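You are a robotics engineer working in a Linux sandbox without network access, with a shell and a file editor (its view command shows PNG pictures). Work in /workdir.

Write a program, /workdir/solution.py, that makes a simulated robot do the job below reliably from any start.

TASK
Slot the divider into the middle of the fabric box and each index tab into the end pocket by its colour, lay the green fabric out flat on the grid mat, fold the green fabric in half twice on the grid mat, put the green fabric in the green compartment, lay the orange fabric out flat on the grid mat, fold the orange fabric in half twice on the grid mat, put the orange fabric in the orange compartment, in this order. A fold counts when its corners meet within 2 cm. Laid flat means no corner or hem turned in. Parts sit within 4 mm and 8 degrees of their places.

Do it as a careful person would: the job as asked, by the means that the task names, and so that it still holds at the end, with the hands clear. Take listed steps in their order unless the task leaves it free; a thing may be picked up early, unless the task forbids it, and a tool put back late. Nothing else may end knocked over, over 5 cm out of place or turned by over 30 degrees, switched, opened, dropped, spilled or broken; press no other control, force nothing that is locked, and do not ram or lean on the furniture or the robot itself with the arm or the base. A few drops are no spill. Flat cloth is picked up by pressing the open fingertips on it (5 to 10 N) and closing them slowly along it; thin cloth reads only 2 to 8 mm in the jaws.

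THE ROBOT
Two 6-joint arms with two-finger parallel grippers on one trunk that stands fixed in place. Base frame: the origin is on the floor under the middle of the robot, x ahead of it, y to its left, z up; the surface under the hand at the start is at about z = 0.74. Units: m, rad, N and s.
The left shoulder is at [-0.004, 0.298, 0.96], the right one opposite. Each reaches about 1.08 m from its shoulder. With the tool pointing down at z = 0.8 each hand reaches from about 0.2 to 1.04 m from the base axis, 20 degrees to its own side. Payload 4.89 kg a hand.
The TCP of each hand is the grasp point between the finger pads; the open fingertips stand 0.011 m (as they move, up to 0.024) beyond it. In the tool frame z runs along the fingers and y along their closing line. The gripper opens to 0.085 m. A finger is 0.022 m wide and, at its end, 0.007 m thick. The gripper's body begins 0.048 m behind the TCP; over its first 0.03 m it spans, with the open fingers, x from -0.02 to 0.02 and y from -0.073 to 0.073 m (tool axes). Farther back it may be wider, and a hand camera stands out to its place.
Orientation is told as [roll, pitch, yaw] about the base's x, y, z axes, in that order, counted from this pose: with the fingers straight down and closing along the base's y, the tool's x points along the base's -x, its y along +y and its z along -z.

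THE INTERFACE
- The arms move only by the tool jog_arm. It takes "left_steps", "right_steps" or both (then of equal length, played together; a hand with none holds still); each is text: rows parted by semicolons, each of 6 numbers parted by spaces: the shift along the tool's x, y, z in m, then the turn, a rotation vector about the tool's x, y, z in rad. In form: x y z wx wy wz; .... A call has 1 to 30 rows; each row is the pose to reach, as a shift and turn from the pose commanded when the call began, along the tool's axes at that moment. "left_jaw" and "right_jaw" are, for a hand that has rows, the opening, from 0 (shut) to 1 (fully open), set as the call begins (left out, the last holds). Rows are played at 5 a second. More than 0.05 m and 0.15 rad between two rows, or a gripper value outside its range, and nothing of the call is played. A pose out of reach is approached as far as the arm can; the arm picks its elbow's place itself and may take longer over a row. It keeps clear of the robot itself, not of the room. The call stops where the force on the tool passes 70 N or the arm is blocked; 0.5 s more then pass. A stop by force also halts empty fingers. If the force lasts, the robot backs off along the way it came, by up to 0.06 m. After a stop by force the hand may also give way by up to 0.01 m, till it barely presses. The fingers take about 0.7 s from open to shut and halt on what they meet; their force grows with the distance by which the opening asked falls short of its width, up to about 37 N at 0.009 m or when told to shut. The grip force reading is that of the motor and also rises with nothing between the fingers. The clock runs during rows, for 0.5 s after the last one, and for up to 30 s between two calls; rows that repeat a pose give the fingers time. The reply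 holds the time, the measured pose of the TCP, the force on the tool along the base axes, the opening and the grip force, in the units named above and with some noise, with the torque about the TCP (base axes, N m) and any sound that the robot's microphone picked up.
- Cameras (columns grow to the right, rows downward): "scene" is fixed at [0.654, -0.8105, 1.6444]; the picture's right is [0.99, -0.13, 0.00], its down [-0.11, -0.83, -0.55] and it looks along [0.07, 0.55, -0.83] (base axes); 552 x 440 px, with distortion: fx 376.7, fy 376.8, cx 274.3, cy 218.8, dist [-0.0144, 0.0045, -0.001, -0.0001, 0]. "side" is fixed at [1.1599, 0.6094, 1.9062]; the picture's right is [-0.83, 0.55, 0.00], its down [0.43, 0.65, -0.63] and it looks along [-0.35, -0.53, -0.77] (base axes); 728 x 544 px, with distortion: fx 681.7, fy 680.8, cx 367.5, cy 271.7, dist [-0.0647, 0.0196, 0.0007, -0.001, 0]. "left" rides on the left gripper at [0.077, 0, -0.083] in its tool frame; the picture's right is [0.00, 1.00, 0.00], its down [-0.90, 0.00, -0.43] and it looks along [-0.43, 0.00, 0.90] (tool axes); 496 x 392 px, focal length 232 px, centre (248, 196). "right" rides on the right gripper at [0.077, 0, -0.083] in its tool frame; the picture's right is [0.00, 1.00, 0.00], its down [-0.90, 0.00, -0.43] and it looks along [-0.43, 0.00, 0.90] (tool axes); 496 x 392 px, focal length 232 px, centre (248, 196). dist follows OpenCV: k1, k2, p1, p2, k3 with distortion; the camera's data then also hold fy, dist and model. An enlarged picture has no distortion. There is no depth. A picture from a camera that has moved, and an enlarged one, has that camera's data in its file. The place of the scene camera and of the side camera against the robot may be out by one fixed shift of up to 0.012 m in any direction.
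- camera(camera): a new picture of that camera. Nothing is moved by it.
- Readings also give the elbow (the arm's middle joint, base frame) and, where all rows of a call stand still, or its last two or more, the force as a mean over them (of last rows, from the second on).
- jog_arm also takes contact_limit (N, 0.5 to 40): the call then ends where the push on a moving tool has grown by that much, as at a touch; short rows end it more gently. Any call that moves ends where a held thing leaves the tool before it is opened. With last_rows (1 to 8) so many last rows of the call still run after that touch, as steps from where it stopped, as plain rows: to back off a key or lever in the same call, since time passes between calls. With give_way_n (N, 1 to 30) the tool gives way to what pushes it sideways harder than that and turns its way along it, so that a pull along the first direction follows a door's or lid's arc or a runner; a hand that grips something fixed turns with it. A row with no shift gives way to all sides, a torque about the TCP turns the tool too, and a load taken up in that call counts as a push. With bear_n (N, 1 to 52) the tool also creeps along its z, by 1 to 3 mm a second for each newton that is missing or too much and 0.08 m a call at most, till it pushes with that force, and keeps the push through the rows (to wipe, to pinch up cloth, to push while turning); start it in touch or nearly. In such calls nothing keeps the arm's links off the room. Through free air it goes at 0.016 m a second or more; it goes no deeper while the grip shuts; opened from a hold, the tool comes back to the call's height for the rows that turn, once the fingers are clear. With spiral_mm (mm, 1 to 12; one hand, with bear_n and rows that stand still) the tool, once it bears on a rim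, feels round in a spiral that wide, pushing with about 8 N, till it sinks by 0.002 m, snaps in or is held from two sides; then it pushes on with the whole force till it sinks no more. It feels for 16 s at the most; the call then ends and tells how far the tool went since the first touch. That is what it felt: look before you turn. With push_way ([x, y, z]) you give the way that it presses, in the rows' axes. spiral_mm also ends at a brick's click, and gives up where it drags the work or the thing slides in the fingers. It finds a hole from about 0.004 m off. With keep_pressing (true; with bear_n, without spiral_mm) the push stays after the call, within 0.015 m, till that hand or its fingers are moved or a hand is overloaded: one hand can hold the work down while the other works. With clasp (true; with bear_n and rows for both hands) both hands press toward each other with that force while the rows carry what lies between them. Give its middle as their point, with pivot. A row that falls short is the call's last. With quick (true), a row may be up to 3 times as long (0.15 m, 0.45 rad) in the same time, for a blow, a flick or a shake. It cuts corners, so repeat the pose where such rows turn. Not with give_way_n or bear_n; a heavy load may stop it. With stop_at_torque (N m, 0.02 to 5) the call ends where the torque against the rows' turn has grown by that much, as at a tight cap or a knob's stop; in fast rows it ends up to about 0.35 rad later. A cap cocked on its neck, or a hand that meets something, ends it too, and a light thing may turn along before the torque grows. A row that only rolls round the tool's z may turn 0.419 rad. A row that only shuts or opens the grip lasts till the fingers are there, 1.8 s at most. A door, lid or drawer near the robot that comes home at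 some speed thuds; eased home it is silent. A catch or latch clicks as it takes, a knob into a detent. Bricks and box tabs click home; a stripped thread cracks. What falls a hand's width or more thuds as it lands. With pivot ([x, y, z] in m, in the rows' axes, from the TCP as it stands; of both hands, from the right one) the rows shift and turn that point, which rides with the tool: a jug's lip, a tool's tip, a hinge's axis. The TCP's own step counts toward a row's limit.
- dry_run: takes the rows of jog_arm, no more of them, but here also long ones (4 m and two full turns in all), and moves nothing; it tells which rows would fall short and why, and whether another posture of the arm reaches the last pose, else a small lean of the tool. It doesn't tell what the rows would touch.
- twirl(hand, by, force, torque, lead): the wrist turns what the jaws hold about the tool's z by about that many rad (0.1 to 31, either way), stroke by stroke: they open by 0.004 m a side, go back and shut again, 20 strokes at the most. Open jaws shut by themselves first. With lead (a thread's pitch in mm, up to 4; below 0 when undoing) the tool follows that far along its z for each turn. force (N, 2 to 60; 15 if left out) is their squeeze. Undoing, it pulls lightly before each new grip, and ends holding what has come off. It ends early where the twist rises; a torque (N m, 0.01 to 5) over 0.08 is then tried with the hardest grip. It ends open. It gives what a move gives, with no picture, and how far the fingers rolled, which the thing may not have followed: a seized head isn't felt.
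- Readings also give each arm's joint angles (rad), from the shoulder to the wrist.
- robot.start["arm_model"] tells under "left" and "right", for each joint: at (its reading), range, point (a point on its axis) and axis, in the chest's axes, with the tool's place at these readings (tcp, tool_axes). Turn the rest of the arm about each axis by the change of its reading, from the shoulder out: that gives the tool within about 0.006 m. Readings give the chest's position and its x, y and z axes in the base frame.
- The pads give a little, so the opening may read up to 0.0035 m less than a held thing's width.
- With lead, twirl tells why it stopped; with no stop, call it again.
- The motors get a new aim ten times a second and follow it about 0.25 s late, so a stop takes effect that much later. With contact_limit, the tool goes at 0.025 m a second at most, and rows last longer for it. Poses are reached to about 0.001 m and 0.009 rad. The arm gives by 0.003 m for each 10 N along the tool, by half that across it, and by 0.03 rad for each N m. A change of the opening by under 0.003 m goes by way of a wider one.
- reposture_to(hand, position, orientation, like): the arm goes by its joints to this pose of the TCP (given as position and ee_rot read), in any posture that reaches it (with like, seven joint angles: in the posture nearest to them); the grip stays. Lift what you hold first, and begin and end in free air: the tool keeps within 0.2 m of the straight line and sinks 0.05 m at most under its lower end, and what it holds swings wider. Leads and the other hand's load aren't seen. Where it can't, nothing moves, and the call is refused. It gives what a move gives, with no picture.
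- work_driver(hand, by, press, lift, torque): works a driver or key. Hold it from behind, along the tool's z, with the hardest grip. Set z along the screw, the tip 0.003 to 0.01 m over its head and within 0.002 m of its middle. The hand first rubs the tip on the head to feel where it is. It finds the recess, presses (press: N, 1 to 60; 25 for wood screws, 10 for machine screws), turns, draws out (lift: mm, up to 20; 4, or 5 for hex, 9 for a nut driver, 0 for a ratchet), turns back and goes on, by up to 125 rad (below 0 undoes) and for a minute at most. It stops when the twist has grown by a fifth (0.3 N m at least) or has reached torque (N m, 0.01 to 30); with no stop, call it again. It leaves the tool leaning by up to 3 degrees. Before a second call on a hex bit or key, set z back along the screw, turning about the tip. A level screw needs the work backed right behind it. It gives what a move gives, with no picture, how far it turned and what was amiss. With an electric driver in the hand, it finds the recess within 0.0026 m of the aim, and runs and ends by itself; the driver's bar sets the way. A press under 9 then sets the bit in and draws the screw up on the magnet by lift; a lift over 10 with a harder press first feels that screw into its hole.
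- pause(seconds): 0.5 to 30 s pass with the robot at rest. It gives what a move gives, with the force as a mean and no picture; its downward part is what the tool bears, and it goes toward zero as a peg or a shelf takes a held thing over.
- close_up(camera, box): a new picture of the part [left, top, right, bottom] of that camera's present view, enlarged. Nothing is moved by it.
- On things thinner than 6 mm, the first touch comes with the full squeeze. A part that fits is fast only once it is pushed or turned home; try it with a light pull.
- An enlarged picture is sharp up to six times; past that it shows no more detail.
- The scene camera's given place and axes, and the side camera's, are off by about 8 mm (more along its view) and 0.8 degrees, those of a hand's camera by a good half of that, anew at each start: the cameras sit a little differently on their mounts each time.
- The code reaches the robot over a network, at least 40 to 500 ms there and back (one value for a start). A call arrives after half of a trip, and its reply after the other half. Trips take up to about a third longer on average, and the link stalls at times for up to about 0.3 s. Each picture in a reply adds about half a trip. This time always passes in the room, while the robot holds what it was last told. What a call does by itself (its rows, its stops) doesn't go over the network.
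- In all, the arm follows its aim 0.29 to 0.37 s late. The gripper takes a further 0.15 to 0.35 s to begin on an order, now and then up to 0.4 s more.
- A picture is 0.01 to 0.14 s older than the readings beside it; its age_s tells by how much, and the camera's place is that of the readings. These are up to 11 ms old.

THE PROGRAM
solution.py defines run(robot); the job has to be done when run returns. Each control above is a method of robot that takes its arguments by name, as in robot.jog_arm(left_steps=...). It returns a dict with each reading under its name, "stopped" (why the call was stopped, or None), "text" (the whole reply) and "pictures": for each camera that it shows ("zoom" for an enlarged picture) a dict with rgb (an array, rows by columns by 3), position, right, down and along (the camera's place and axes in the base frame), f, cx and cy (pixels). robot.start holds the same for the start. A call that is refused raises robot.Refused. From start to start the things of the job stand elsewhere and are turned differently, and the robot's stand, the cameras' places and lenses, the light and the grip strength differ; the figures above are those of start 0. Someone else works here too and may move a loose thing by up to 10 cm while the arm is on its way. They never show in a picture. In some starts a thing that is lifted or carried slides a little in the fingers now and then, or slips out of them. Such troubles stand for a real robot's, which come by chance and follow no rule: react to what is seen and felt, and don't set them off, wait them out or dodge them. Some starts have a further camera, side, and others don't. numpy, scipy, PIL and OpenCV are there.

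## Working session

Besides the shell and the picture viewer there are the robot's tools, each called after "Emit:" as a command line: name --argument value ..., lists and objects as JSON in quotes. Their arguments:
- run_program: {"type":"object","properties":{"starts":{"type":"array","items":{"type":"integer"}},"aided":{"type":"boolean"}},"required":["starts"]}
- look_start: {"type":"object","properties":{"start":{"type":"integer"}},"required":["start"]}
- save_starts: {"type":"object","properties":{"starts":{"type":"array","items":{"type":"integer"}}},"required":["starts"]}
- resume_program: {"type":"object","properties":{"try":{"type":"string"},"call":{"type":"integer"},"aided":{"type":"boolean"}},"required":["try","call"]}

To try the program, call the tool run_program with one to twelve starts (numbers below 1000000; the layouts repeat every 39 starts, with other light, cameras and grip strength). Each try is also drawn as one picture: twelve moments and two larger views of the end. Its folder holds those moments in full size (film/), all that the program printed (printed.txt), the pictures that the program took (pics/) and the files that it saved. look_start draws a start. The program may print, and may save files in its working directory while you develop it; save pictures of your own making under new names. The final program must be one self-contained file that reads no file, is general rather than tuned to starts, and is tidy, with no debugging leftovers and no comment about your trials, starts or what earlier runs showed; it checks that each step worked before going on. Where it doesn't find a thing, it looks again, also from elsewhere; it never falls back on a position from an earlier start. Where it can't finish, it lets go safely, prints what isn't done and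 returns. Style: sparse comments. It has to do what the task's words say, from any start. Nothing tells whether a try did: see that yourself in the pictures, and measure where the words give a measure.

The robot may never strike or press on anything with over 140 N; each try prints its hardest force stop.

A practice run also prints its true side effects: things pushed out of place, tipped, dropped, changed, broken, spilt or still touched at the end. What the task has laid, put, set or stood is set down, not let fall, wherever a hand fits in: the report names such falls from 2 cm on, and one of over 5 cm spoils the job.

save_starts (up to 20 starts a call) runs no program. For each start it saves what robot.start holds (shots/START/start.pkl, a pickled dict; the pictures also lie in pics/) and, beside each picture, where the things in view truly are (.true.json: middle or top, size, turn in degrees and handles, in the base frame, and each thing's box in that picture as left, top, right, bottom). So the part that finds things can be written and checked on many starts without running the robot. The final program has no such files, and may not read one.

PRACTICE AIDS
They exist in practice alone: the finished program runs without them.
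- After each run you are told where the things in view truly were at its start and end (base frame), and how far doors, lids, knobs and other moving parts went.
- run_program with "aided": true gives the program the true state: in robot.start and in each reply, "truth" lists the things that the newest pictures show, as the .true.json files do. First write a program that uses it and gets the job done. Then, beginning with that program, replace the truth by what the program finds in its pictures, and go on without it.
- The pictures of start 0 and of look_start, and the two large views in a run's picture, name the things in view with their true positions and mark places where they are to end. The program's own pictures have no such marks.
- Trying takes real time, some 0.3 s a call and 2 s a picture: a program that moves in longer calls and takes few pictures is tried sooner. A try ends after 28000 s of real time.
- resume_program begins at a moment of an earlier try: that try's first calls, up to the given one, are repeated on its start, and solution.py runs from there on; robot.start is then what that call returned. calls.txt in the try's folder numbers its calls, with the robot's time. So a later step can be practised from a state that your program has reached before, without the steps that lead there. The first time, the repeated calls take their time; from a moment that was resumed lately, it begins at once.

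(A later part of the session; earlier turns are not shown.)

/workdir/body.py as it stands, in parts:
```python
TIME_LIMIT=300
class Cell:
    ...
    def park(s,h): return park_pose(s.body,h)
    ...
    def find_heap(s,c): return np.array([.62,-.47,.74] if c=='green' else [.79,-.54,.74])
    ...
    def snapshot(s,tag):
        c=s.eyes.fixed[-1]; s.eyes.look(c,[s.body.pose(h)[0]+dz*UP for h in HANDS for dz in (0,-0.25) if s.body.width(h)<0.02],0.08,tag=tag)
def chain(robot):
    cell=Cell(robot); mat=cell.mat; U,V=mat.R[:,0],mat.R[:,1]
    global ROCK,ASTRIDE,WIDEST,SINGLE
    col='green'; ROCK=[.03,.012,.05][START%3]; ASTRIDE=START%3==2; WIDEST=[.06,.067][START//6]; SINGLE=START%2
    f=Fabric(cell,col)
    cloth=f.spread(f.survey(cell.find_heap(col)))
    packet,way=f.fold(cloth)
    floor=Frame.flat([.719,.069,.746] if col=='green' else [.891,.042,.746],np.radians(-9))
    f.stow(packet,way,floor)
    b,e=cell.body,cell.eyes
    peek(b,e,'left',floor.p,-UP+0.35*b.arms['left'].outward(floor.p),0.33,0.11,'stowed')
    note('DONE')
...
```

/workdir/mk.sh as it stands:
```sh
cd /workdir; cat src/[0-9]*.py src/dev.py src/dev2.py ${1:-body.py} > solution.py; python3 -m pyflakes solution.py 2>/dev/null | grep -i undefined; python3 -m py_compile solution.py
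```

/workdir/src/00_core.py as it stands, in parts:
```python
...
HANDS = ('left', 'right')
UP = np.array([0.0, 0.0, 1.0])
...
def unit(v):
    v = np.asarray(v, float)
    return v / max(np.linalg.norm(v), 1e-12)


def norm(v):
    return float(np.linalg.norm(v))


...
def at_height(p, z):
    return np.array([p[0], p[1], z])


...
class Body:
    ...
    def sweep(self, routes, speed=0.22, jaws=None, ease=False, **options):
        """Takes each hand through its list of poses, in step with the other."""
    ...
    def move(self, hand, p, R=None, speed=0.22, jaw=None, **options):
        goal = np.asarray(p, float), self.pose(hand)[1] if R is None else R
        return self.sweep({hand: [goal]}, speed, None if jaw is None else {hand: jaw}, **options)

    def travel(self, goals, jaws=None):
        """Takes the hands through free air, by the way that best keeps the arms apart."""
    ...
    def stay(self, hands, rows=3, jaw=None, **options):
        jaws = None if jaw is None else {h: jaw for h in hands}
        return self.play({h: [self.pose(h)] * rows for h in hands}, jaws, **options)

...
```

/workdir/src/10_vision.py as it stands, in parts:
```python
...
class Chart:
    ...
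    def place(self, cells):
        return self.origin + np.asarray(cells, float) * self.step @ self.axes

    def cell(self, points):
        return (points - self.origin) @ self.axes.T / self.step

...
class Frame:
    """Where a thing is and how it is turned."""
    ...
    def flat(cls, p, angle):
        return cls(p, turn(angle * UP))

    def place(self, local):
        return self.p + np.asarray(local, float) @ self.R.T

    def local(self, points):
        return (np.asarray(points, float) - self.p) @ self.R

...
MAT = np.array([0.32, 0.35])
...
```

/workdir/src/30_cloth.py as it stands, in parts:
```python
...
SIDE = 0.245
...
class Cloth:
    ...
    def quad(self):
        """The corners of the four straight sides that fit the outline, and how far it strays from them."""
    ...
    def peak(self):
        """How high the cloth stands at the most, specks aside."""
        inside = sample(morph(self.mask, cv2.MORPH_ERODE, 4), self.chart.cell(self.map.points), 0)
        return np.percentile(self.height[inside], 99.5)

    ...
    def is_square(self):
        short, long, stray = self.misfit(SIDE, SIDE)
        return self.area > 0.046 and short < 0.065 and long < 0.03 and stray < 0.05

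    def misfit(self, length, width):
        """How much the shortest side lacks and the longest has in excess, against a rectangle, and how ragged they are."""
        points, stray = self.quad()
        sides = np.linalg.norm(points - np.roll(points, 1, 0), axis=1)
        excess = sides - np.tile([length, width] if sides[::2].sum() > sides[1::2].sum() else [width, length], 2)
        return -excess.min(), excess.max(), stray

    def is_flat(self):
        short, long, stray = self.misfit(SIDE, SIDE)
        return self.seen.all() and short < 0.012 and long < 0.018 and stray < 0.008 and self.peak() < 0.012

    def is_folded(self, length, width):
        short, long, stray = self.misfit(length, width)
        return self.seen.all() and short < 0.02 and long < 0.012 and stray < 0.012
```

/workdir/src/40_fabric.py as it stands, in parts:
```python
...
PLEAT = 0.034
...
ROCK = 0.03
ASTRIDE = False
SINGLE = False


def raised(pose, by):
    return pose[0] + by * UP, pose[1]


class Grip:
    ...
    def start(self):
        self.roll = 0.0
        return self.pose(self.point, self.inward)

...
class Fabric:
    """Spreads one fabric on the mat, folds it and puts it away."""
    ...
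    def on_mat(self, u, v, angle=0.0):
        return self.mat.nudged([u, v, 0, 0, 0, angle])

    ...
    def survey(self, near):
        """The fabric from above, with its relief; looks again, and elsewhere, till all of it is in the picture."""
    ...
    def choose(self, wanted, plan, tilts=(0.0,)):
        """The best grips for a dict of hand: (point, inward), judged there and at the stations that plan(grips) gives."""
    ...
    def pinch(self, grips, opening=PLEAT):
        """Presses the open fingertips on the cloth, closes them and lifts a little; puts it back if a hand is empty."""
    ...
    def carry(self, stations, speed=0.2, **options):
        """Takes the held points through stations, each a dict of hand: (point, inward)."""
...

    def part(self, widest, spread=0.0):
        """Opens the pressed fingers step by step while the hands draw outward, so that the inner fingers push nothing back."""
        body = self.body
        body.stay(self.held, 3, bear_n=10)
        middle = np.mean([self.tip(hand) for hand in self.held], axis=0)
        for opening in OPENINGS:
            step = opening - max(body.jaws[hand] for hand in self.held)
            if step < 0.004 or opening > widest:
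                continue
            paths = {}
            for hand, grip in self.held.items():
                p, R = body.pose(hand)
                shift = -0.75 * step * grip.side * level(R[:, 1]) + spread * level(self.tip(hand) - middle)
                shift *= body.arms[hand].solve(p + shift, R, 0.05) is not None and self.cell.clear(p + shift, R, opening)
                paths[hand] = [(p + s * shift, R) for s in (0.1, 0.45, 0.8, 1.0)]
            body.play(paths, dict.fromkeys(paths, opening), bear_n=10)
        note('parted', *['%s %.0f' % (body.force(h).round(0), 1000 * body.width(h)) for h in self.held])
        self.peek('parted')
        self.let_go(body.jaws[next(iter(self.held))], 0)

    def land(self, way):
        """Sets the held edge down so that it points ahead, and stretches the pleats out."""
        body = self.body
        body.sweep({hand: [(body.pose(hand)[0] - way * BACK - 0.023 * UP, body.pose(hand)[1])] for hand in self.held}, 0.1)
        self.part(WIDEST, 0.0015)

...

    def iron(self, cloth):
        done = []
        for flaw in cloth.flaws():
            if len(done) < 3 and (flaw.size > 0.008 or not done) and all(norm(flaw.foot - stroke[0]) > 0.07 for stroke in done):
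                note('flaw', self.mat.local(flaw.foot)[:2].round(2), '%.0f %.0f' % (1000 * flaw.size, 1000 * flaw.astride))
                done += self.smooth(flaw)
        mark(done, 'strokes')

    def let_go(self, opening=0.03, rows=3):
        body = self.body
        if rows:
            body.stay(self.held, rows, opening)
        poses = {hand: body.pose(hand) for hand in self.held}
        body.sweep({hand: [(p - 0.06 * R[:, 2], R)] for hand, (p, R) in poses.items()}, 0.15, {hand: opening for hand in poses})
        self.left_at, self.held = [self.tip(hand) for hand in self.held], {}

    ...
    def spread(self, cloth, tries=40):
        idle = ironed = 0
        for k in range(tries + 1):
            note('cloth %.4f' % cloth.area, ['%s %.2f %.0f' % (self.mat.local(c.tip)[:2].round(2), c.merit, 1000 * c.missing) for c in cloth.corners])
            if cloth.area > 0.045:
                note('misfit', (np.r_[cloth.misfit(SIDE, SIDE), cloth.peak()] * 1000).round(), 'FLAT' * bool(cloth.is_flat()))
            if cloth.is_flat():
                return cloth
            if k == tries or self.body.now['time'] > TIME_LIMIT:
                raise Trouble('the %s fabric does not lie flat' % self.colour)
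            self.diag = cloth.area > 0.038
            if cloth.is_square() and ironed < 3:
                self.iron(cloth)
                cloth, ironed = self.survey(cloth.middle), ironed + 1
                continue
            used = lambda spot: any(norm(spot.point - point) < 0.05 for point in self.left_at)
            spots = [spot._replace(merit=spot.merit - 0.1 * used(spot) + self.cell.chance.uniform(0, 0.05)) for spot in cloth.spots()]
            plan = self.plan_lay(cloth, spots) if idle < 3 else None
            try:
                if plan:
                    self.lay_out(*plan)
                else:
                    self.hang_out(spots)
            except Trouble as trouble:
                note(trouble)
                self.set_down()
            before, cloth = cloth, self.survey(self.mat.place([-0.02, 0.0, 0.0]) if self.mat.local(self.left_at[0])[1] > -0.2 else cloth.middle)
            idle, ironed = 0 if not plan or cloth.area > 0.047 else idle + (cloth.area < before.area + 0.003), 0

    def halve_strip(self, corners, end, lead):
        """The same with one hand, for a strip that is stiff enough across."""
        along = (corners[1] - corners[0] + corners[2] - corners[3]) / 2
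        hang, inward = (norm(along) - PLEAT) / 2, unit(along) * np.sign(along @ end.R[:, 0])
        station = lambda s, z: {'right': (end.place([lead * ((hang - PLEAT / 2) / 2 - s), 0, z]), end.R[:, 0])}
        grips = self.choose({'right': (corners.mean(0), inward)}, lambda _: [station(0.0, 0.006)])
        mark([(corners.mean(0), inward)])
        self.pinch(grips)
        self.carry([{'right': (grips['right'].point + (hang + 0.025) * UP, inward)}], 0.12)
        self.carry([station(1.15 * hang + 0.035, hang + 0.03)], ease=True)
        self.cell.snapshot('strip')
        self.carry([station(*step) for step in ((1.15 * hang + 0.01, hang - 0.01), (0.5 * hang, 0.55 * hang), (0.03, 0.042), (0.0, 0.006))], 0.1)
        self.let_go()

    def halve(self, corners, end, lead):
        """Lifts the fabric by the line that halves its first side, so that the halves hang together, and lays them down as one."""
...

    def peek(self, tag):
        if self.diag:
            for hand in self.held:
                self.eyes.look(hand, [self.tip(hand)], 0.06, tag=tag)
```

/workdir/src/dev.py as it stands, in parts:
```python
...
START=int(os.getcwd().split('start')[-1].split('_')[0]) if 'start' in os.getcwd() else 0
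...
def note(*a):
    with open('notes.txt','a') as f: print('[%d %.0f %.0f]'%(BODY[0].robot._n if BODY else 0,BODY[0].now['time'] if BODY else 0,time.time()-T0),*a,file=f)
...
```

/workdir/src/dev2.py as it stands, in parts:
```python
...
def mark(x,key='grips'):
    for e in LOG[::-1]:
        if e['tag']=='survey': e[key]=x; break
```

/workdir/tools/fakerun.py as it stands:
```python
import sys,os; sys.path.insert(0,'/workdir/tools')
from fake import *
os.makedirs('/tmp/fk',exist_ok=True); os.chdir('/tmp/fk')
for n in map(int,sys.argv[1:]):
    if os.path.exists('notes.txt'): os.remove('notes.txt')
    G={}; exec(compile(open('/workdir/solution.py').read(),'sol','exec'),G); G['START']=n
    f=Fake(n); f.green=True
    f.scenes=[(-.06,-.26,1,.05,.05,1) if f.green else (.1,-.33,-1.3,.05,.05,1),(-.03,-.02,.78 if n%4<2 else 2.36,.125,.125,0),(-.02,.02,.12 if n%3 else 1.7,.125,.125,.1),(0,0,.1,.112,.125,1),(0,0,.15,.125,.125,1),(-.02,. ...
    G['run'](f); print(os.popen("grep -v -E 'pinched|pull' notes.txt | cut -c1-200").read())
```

View /workdir/view/a.png

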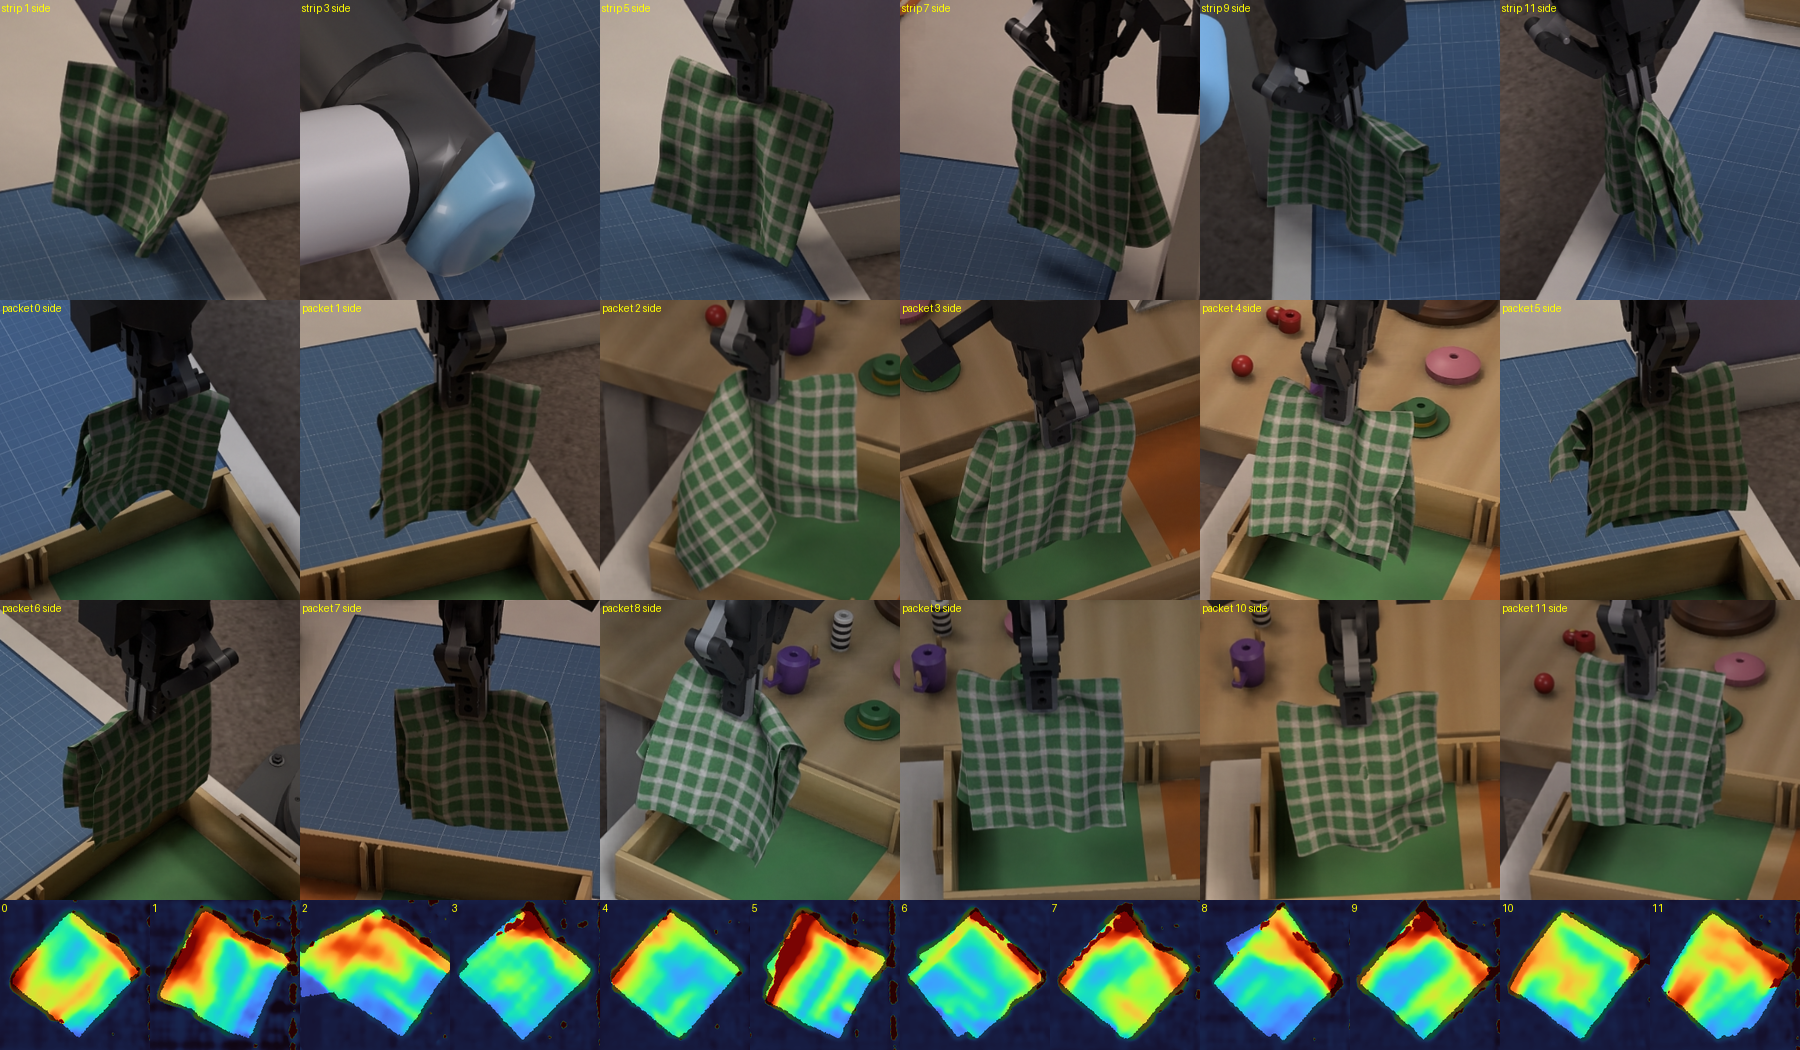

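```bash
cd /workdir && cp src/40_fabric.py old_fabric18.py && python3 - <<'EOF'
p='src/40_fabric.py'; s=open(p).read()
s=s.replace("ASTRIDE = False\nSINGLE = False\n","ASTRIDE = False\nWIDEST = 0.06\n")
s=s.replace("def part(self, widest, spread=0.0):","def part(self, widest, draw=0.6, spread=0.0):")
s=s.replace("shift = -0.75 * step *","shift = -draw * step *").replace("self.part(WIDEST, 0.0015)","self.part(WIDEST, 0.75, 0.0015)")
s=s.replace('''    def iron(self, cloth):''','''    def slide(self, cloth):
        """Draws the flat fabric to the middle of the mat by its leading edge."""
        body, shift = self.body, at_height(self.mat.p - cloth.middle, 0.0)
        way = unit(shift)
        lead = min(cloth.edge, key=lambda point: -unit(point - cloth.middle) @ way)
        point, across = at_height(lead - 0.032 * way, self.mat.p[2]), np.cross(UP, way)
        grips = self.choose({'right': (point, across)}, lambda _: [{'right': (point + shift, across)}])
        if grips:
            pose = grips['right'].start()
            body.travel({'right': raised(pose, 0.05)}, {'right': 0.02})
            self.held = grips
            body.sweep({'right': [raised(pose, 0.004)]}, 0.12)
            body.stay(grips, 3, bear_n=7)
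            body.move('right', body.pose('right')[0] + shift, speed=0.06, bear_n=7)
            self.let_go(0.02, 0)
            mark([(point, point, point + shift, True)], 'strokes')

    def overhang(self, cloth):
        return (np.abs(self.mat.local(cloth.edge)[:, :2]) - MAT / 2).max()

    def iron(self, cloth):''')
s=s.replace("""            if cloth.is_flat():
                return cloth
""","""            if cloth.is_flat() and self.overhang(cloth) < 0.004:
                return cloth
""")
s=s.replace("""            if cloth.is_square() and ironed < 3:
                self.iron(cloth)
                cloth, ironed = self.survey(cloth.middle), ironed + 1
""","""            if cloth.is_square() and ironed < 3 + cloth.is_flat():
                (self.slide if cloth.is_flat() else self.iron)(cloth)
                cloth, ironed = self.survey((cloth.middle + self.mat.p) / 2), ironed + 1
""")
a=s.index("    def halve_strip"); b=s.index("    def peek")
s=s[:a]+'''    def halve(self, cloth, hands, end, lead, opening=PLEAT, aside=0.0):
        """Lifts the fabric by its middle line, so that the halves hang together, and lays them down as one."""
        corners = cloth.quad()[0]
        sides = [corners[k + 1] - corners[k] + corners[k - 2] - corners[k - 1] for k in (0, 1)]
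        along, across = (side / 2 for side in sorted(sides, key=lambda side: -abs(side @ end.R[:, 0])))
        inward, across = unit(along) * np.sign(along @ end.R[:, 0]), across * np.sign(across @ end.R[:, 1])
        hang, reach = (norm(along) - opening) / 2, (norm(across) / 2 - 0.014) * (len(hands) - 1)
        lanes = dict(zip(hands, (reach, -reach)))
        points = {hand: corners.mean(0) + (v + aside) * unit(across) for hand, v in lanes.items()}
        stations = [{hand: (end.place([lead * (hang / 2 - opening / 4 - s), 1.012 * v, z]), end.R[:, 0]) for hand, v in lanes.items()}
                    for s, z in ((1.15 * hang + 0.035, hang + 0.03), (1.15 * hang + 0.01, hang - 0.01), (0.5 * hang, 0.55 * hang), (0.03, 0.042), (0.0, 0.006))]
        grips = self.choose({hand: (point, inward) for hand, point in points.items()}, lambda _: stations[::4], (0.0, 0.2))
        mark([(point, inward) for point in points.values()])
        self.pinch(grips, opening)
        self.carry([{hand: (grip.point + (hang + 0.025) * UP, inward) for hand, grip in grips.items()}], 0.12)
        self.carry(stations[:1], ease=True)
        if len(hands) == 1:
            self.cell.snapshot('strip')
        self.carry(stations[1:], 0.1)
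        self.let_go()
        return self.survey(end.p)

    def fold(self, cloth, lane):
        """Folds the flat fabric twice, so that the packet lies in a lane with its last fold toward the box."""
        strip = self.halve(cloth, HANDS, self.on_mat(-0.02, 0.0, 0.1), -1)
        note('fold', (np.r_[strip.misfit(SIDE, SIDE / 2), strip.peak()] * 1000).round(), strip.is_folded(SIDE, SIDE / 2))
        packet = self.halve(strip, ['right'], self.on_mat(lane, 0.02, np.pi / 2), 1, GATHER, ASIDE)
        note('fold', (np.r_[packet.misfit(SIDE / 2, SIDE / 2), packet.peak()] * 1000).round(), packet.is_folded(SIDE / 2, SIDE / 2))
        return packet

    def stow(self, packet, floor):
        """Takes the packet by its last fold and draws it over the wall onto a floor, along that frame's second axis."""
        corners = packet.quad()[0]
        sides = (corners + np.roll(corners, 1, 0)) / 2
        spine = max(sides, key=lambda point: point @ floor.R[:, 1])
        inward = unit(sides.mean(0) - spine)
        stations = [{'left': (floor.place([0, s, z]), -floor.R[:, 1])}
                    for s, z in ((-0.14, OVER - 0.015), (-0.11, OVER), (-0.06, OVER), (0.0, 0.03 + 0.25 * OVER), (0.03, 0.022), (0.044, 0.008))]
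        self.body.travel({'right': self.cell.park('right')})
        mark([(spine + 0.012 * inward, inward)])
        self.pinch(self.choose({'left': (spine + 0.012 * inward, inward)}, lambda _: stations[1:2]), 0.036)
        self.carry(stations[:3], 0.1)
        self.cell.snapshot('packet')
        self.carry(stations[3:], 0.08)
        self.let_go(0.022)

'''+s[b:]
open(p,'w').write(s)
p='body.py'; s=open(p).read()
a=s.index("    global ROCK"); b=s.index("    b,e=cell.body")
s=s[:a]+'''    global ASTRIDE,GATHER,ASIDE,OVER
    col='orange'; ASTRIDE=START%3==2; GATHER=[.034,.05,.05][START%3]; ASIDE=[0,0,.012][START%3]; OVER=[.068,.1][START%2]
    f=Fabric(cell,col)
    cloth=f.spread(f.survey(cell.find_heap(col)))
    packet=f.fold(cloth,-.07 if col=='green' else .06)
    floor=Frame.flat([.719,.069,.746] if col=='green' else [.891,.042,.746],np.radians(-9))
    f.stow(packet,floor)
'''+s[b:]
s=s.replace("TIME_LIMIT=300","TIME_LIMIT=290")
open(p,'w').write(s)
p='tools/fakerun.py'; s=open(p).read()
s=s.replace("f.green=True","f.green=\"col='green'\" in open('/workdir/body.py').read()")
a=s.index("(-.03,-.02,.78"); b=s.index("]\n",a)
s=s[:a]+"(-.03,-.02,.78 if n%4<2 else 2.36,.122,.122,0),(.05,.0,.15,.122,.122,1),(0,0,.15,.122,.122,1),(-.02,.0,.1,.061,.122,1),(-.07 if f.green else .06,.02,0,.061,.061,1)"+s[b:]
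open(p,'w').write(s)
EOF
sh mk.sh; cd tools; sed -n 1,60p fake.py | cut -c1-220; timeout 500 python3 fakerun.py 2 2>&1 | tail -30
```

```text
"""Kinematics-only stand-in, to catch plain coding errors before a real try."""
from lib import *
class Fake:
    class Refused(Exception): pass
    def __init__(s,n=0):
        s.start=start(n); s.r=dict(s.start); s._n=0; s.b=Body(s); s.mount=Eyes(s.b).mounts; s.scenes=[]; s.k=0; s.minroom=1
    def jog_arm(s,**k):
        s._n+=1; s.r=dict(s.r); n=0; s.b.now=s.r; allp={h:[s.b.pose(h)] for h in HANDS}
        for h in HANDS:
            if h+'_steps' not in k: continue
            rows=np.array([r.split() for r in k[h+'_steps'].split(';')],float); n=len(rows); assert n<=30
            s.b.now=s.r; p,R=s.b.pose(h); last=(p,R); lq=s.b.joints(h)
            for r in rows:
                P,Q=p+R@r[:3],R@turn(r[3:]); m=3 if k.get('quick') else 1
                assert norm(P-last[0])<=.05*m and norm(rotvec(last[1].T@Q))<=.15*m,(h,'step',norm(P-last[0]),norm(rotvec(last[1].T@Q)))
                q=s.b.arms[h].solve(P,Q,spare=0.0)
                if q is None: print('  UNREACHABLE',s._n,h,P)
                else:
                    if np.abs(q-lq)[:5].max()>.8: print('  JUMP',s._n,h,lq,q)
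                    lq=q; pts=s.b.arms[h].forward(q)[2]
                    if pts[3:,2].min()<.87: print('  LOW WRIST',s._n,h,pts[3:].round(2).tolist())
                last=(P,Q); allp[h].append(last)
            s.r[h+'_position']=[round(float(x),5) for x in P]; s.r[h+'_ee_rot']=[round(float(x),5) for x in Rotation.from_matrix(Q@TOOL_DOWN).as_euler('xyz')]; s.r[h+'_joint angles']=list(np.insert(lq,2,0))
            if h+'_jaw' in k:
                if k[h+'_jaw']>0 and s.r[h+'_gripper_width']<.003: s.pending=True
                s.r[h+'_gripper_width']=max(k[h+'_jaw']*.085,.002)
        rm=[s.b.room({h:allp[h][min(i,len(allp[h])-1)] for h in HANDS}) for i in range(0,n+1,2)]; rm=[x for x in rm if x>-1]
        if rm and min(rm)<0.015: print('  ROOM',s._n,round(min(rm),3))
        if getattr(s,'pending',0): s.k+=1; s.pending=False
        s.r['time']+=n/5+.8; return s.r
    def pause(s,seconds): s._n+=1; s.r['time']+=seconds+.5; return s.r
    def camera(s,camera): return s.close_up(camera,None)
    def close_up(s,camera,box):
        s._n+=1; pic=dict(s.start['pictures'][camera]); s.b.now=s.r
        if camera in HANDS:
            F=Frame(*s.b.pose(camera)).holding(s.mount[camera]); pic.update(position=F.p,right=F.R[:,0],down=F.R[:,1],along=F.R[:,2])
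        v=View(pic); px=np.stack(np.meshgrid(np.arange(v.size[0]),np.arange(v.size[1])),-1); M=Frame.flat([.725,-.226,.74],np.radians(-9))
        l=M.local(v.on_plane(px,.74)); im=np.full(pic['rgb'].shape,150,np.uint8)
        im[(np.abs(l[...,0])<.16)&(np.abs(l[...,1])<.175)]=(70,105,150)
        if s.scenes and s._n>6:
            u,w,a,hu,hv,cut=s.scenes[min(s.k+(camera=='left' and s.r['right_gripper_width']<.003),len(s.scenes)-1)]; c=Frame.flat([u,w,0],a).local(l)
            m=(np.abs(c[...,0])<hu)&(np.abs(c[...,1])<hv)&(c[...,0]+c[...,1]>-cut)
            im[m]=(70,120,70) if s.green else (170,95,55); im[m&((c[...,0]+hu)%.018>.009)&((c[...,0]+hu)%.018<.014)&(c[...,0]<hu-.008)]=150
        pic['rgb']=cv2.GaussianBlur(im,(0,0),.6); return dict(pictures={camera:pic})
[16 26 3] closed 2.0
[25 47 3] parted [-1. -1.  1.] 59
[32 53 4] cloth 0.0295 ['[-0.2  -0.02] 0.94 0']
[32 53 5] pair 2.65/2.65 n1 hem -1.0 t0.0 [-0.04  0.13]C0.67 [-0.16 -0.03]C1.01
[36 62 6] closed 2.0 2.0
[40 77 6] taut 0.341 0.156 -0.5
[47 90 6] parted [-1.  0.  0.] 59 [-1. -1.  1.] 59
[54 97 8] cloth 0.0590 ['[-0.05 -0.14] 0.95 0', '[0.15 0.14] 0.93 0', '[-0.09  0.1 ] 0.93 1', '[ 0.19 -0.1 ] 0.91 0']
[54 97 8] misfit [ 3. -3.  3.  2.] FLAT
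[65 110 9] cloth 0.0590 ['[-0.05 -0.14] 0.95 1', '[-0.09  0.1 ] 0.94 0', '[0.15 0.14] 0.93 0', '[ 0.19 -0.1 ] 0.91 2']
[65 110 9] misfit [ 3. -3.  4.  1.] FLAT
[76 122 11] cloth 0.0591 ['[-0.05 -0.14] 0.95 0', '[-0.09  0.1 ] 0.94 0', '[0.15 0.14] 0.93 0', '[ 0.19 -0.1 ] 0.91 2']
[76 122 11] misfit [ 3. -3.  4.  1.] FLAT
[87 135 13] cloth 0.0591 ['[-0.05 -0.14] 0.95 1', '[-0.09  0.1 ] 0.94 1', '[0.15 0.14] 0.93 0', '[ 0.19 -0.1 ] 0.91 1']
[87 135 13] misfit [ 3. -3.  4.  2.] FLAT
[98 148 14] cloth 0.0591 ['[-0.05 -0.14] 0.95 1', '[-0.09  0.1 ] 0.94 1', '[0.15 0.14] 0.93 0', '[ 0.19 -0.1 ] 0.91 2']
[98 148 14] misfit [ 3. -3.  4.  1.] FLAT
[98 148 16] pair 3.13/3.13 n1 hem 1.0 t0.2 [-0.06  0.07]C1.02 [0.14 0.1 ]C1.00
[102 155 16] closed 2.0 2.0
[106 170 17] taut 0.331 0.156 -0.5
[113 185 17] parted [-1.  0.  0.] 59 [-1. -1.  1.] 59
[122 192 19] cloth 0.0592 ['[-0.1  -0.14] 0.95 0', '[0.1  0.14] 0.94 0', '[-0.14  0.1 ] 0.93 1', '[ 0.14 -0.1 ] 0.92 1']
[122 192 19] misfit [ 3. -3.  1.  2.] FLAT
[126 200 19] closed 2.0 2.0
[138 217 21] fold [ 4. -2.  1.  2.] True
[142 224 21] closed 2.0
[155 239 23] fold [ 2. -1.  1.  4.] True
[160 249 23] closed 2.0
[168 261 23] DONE
```

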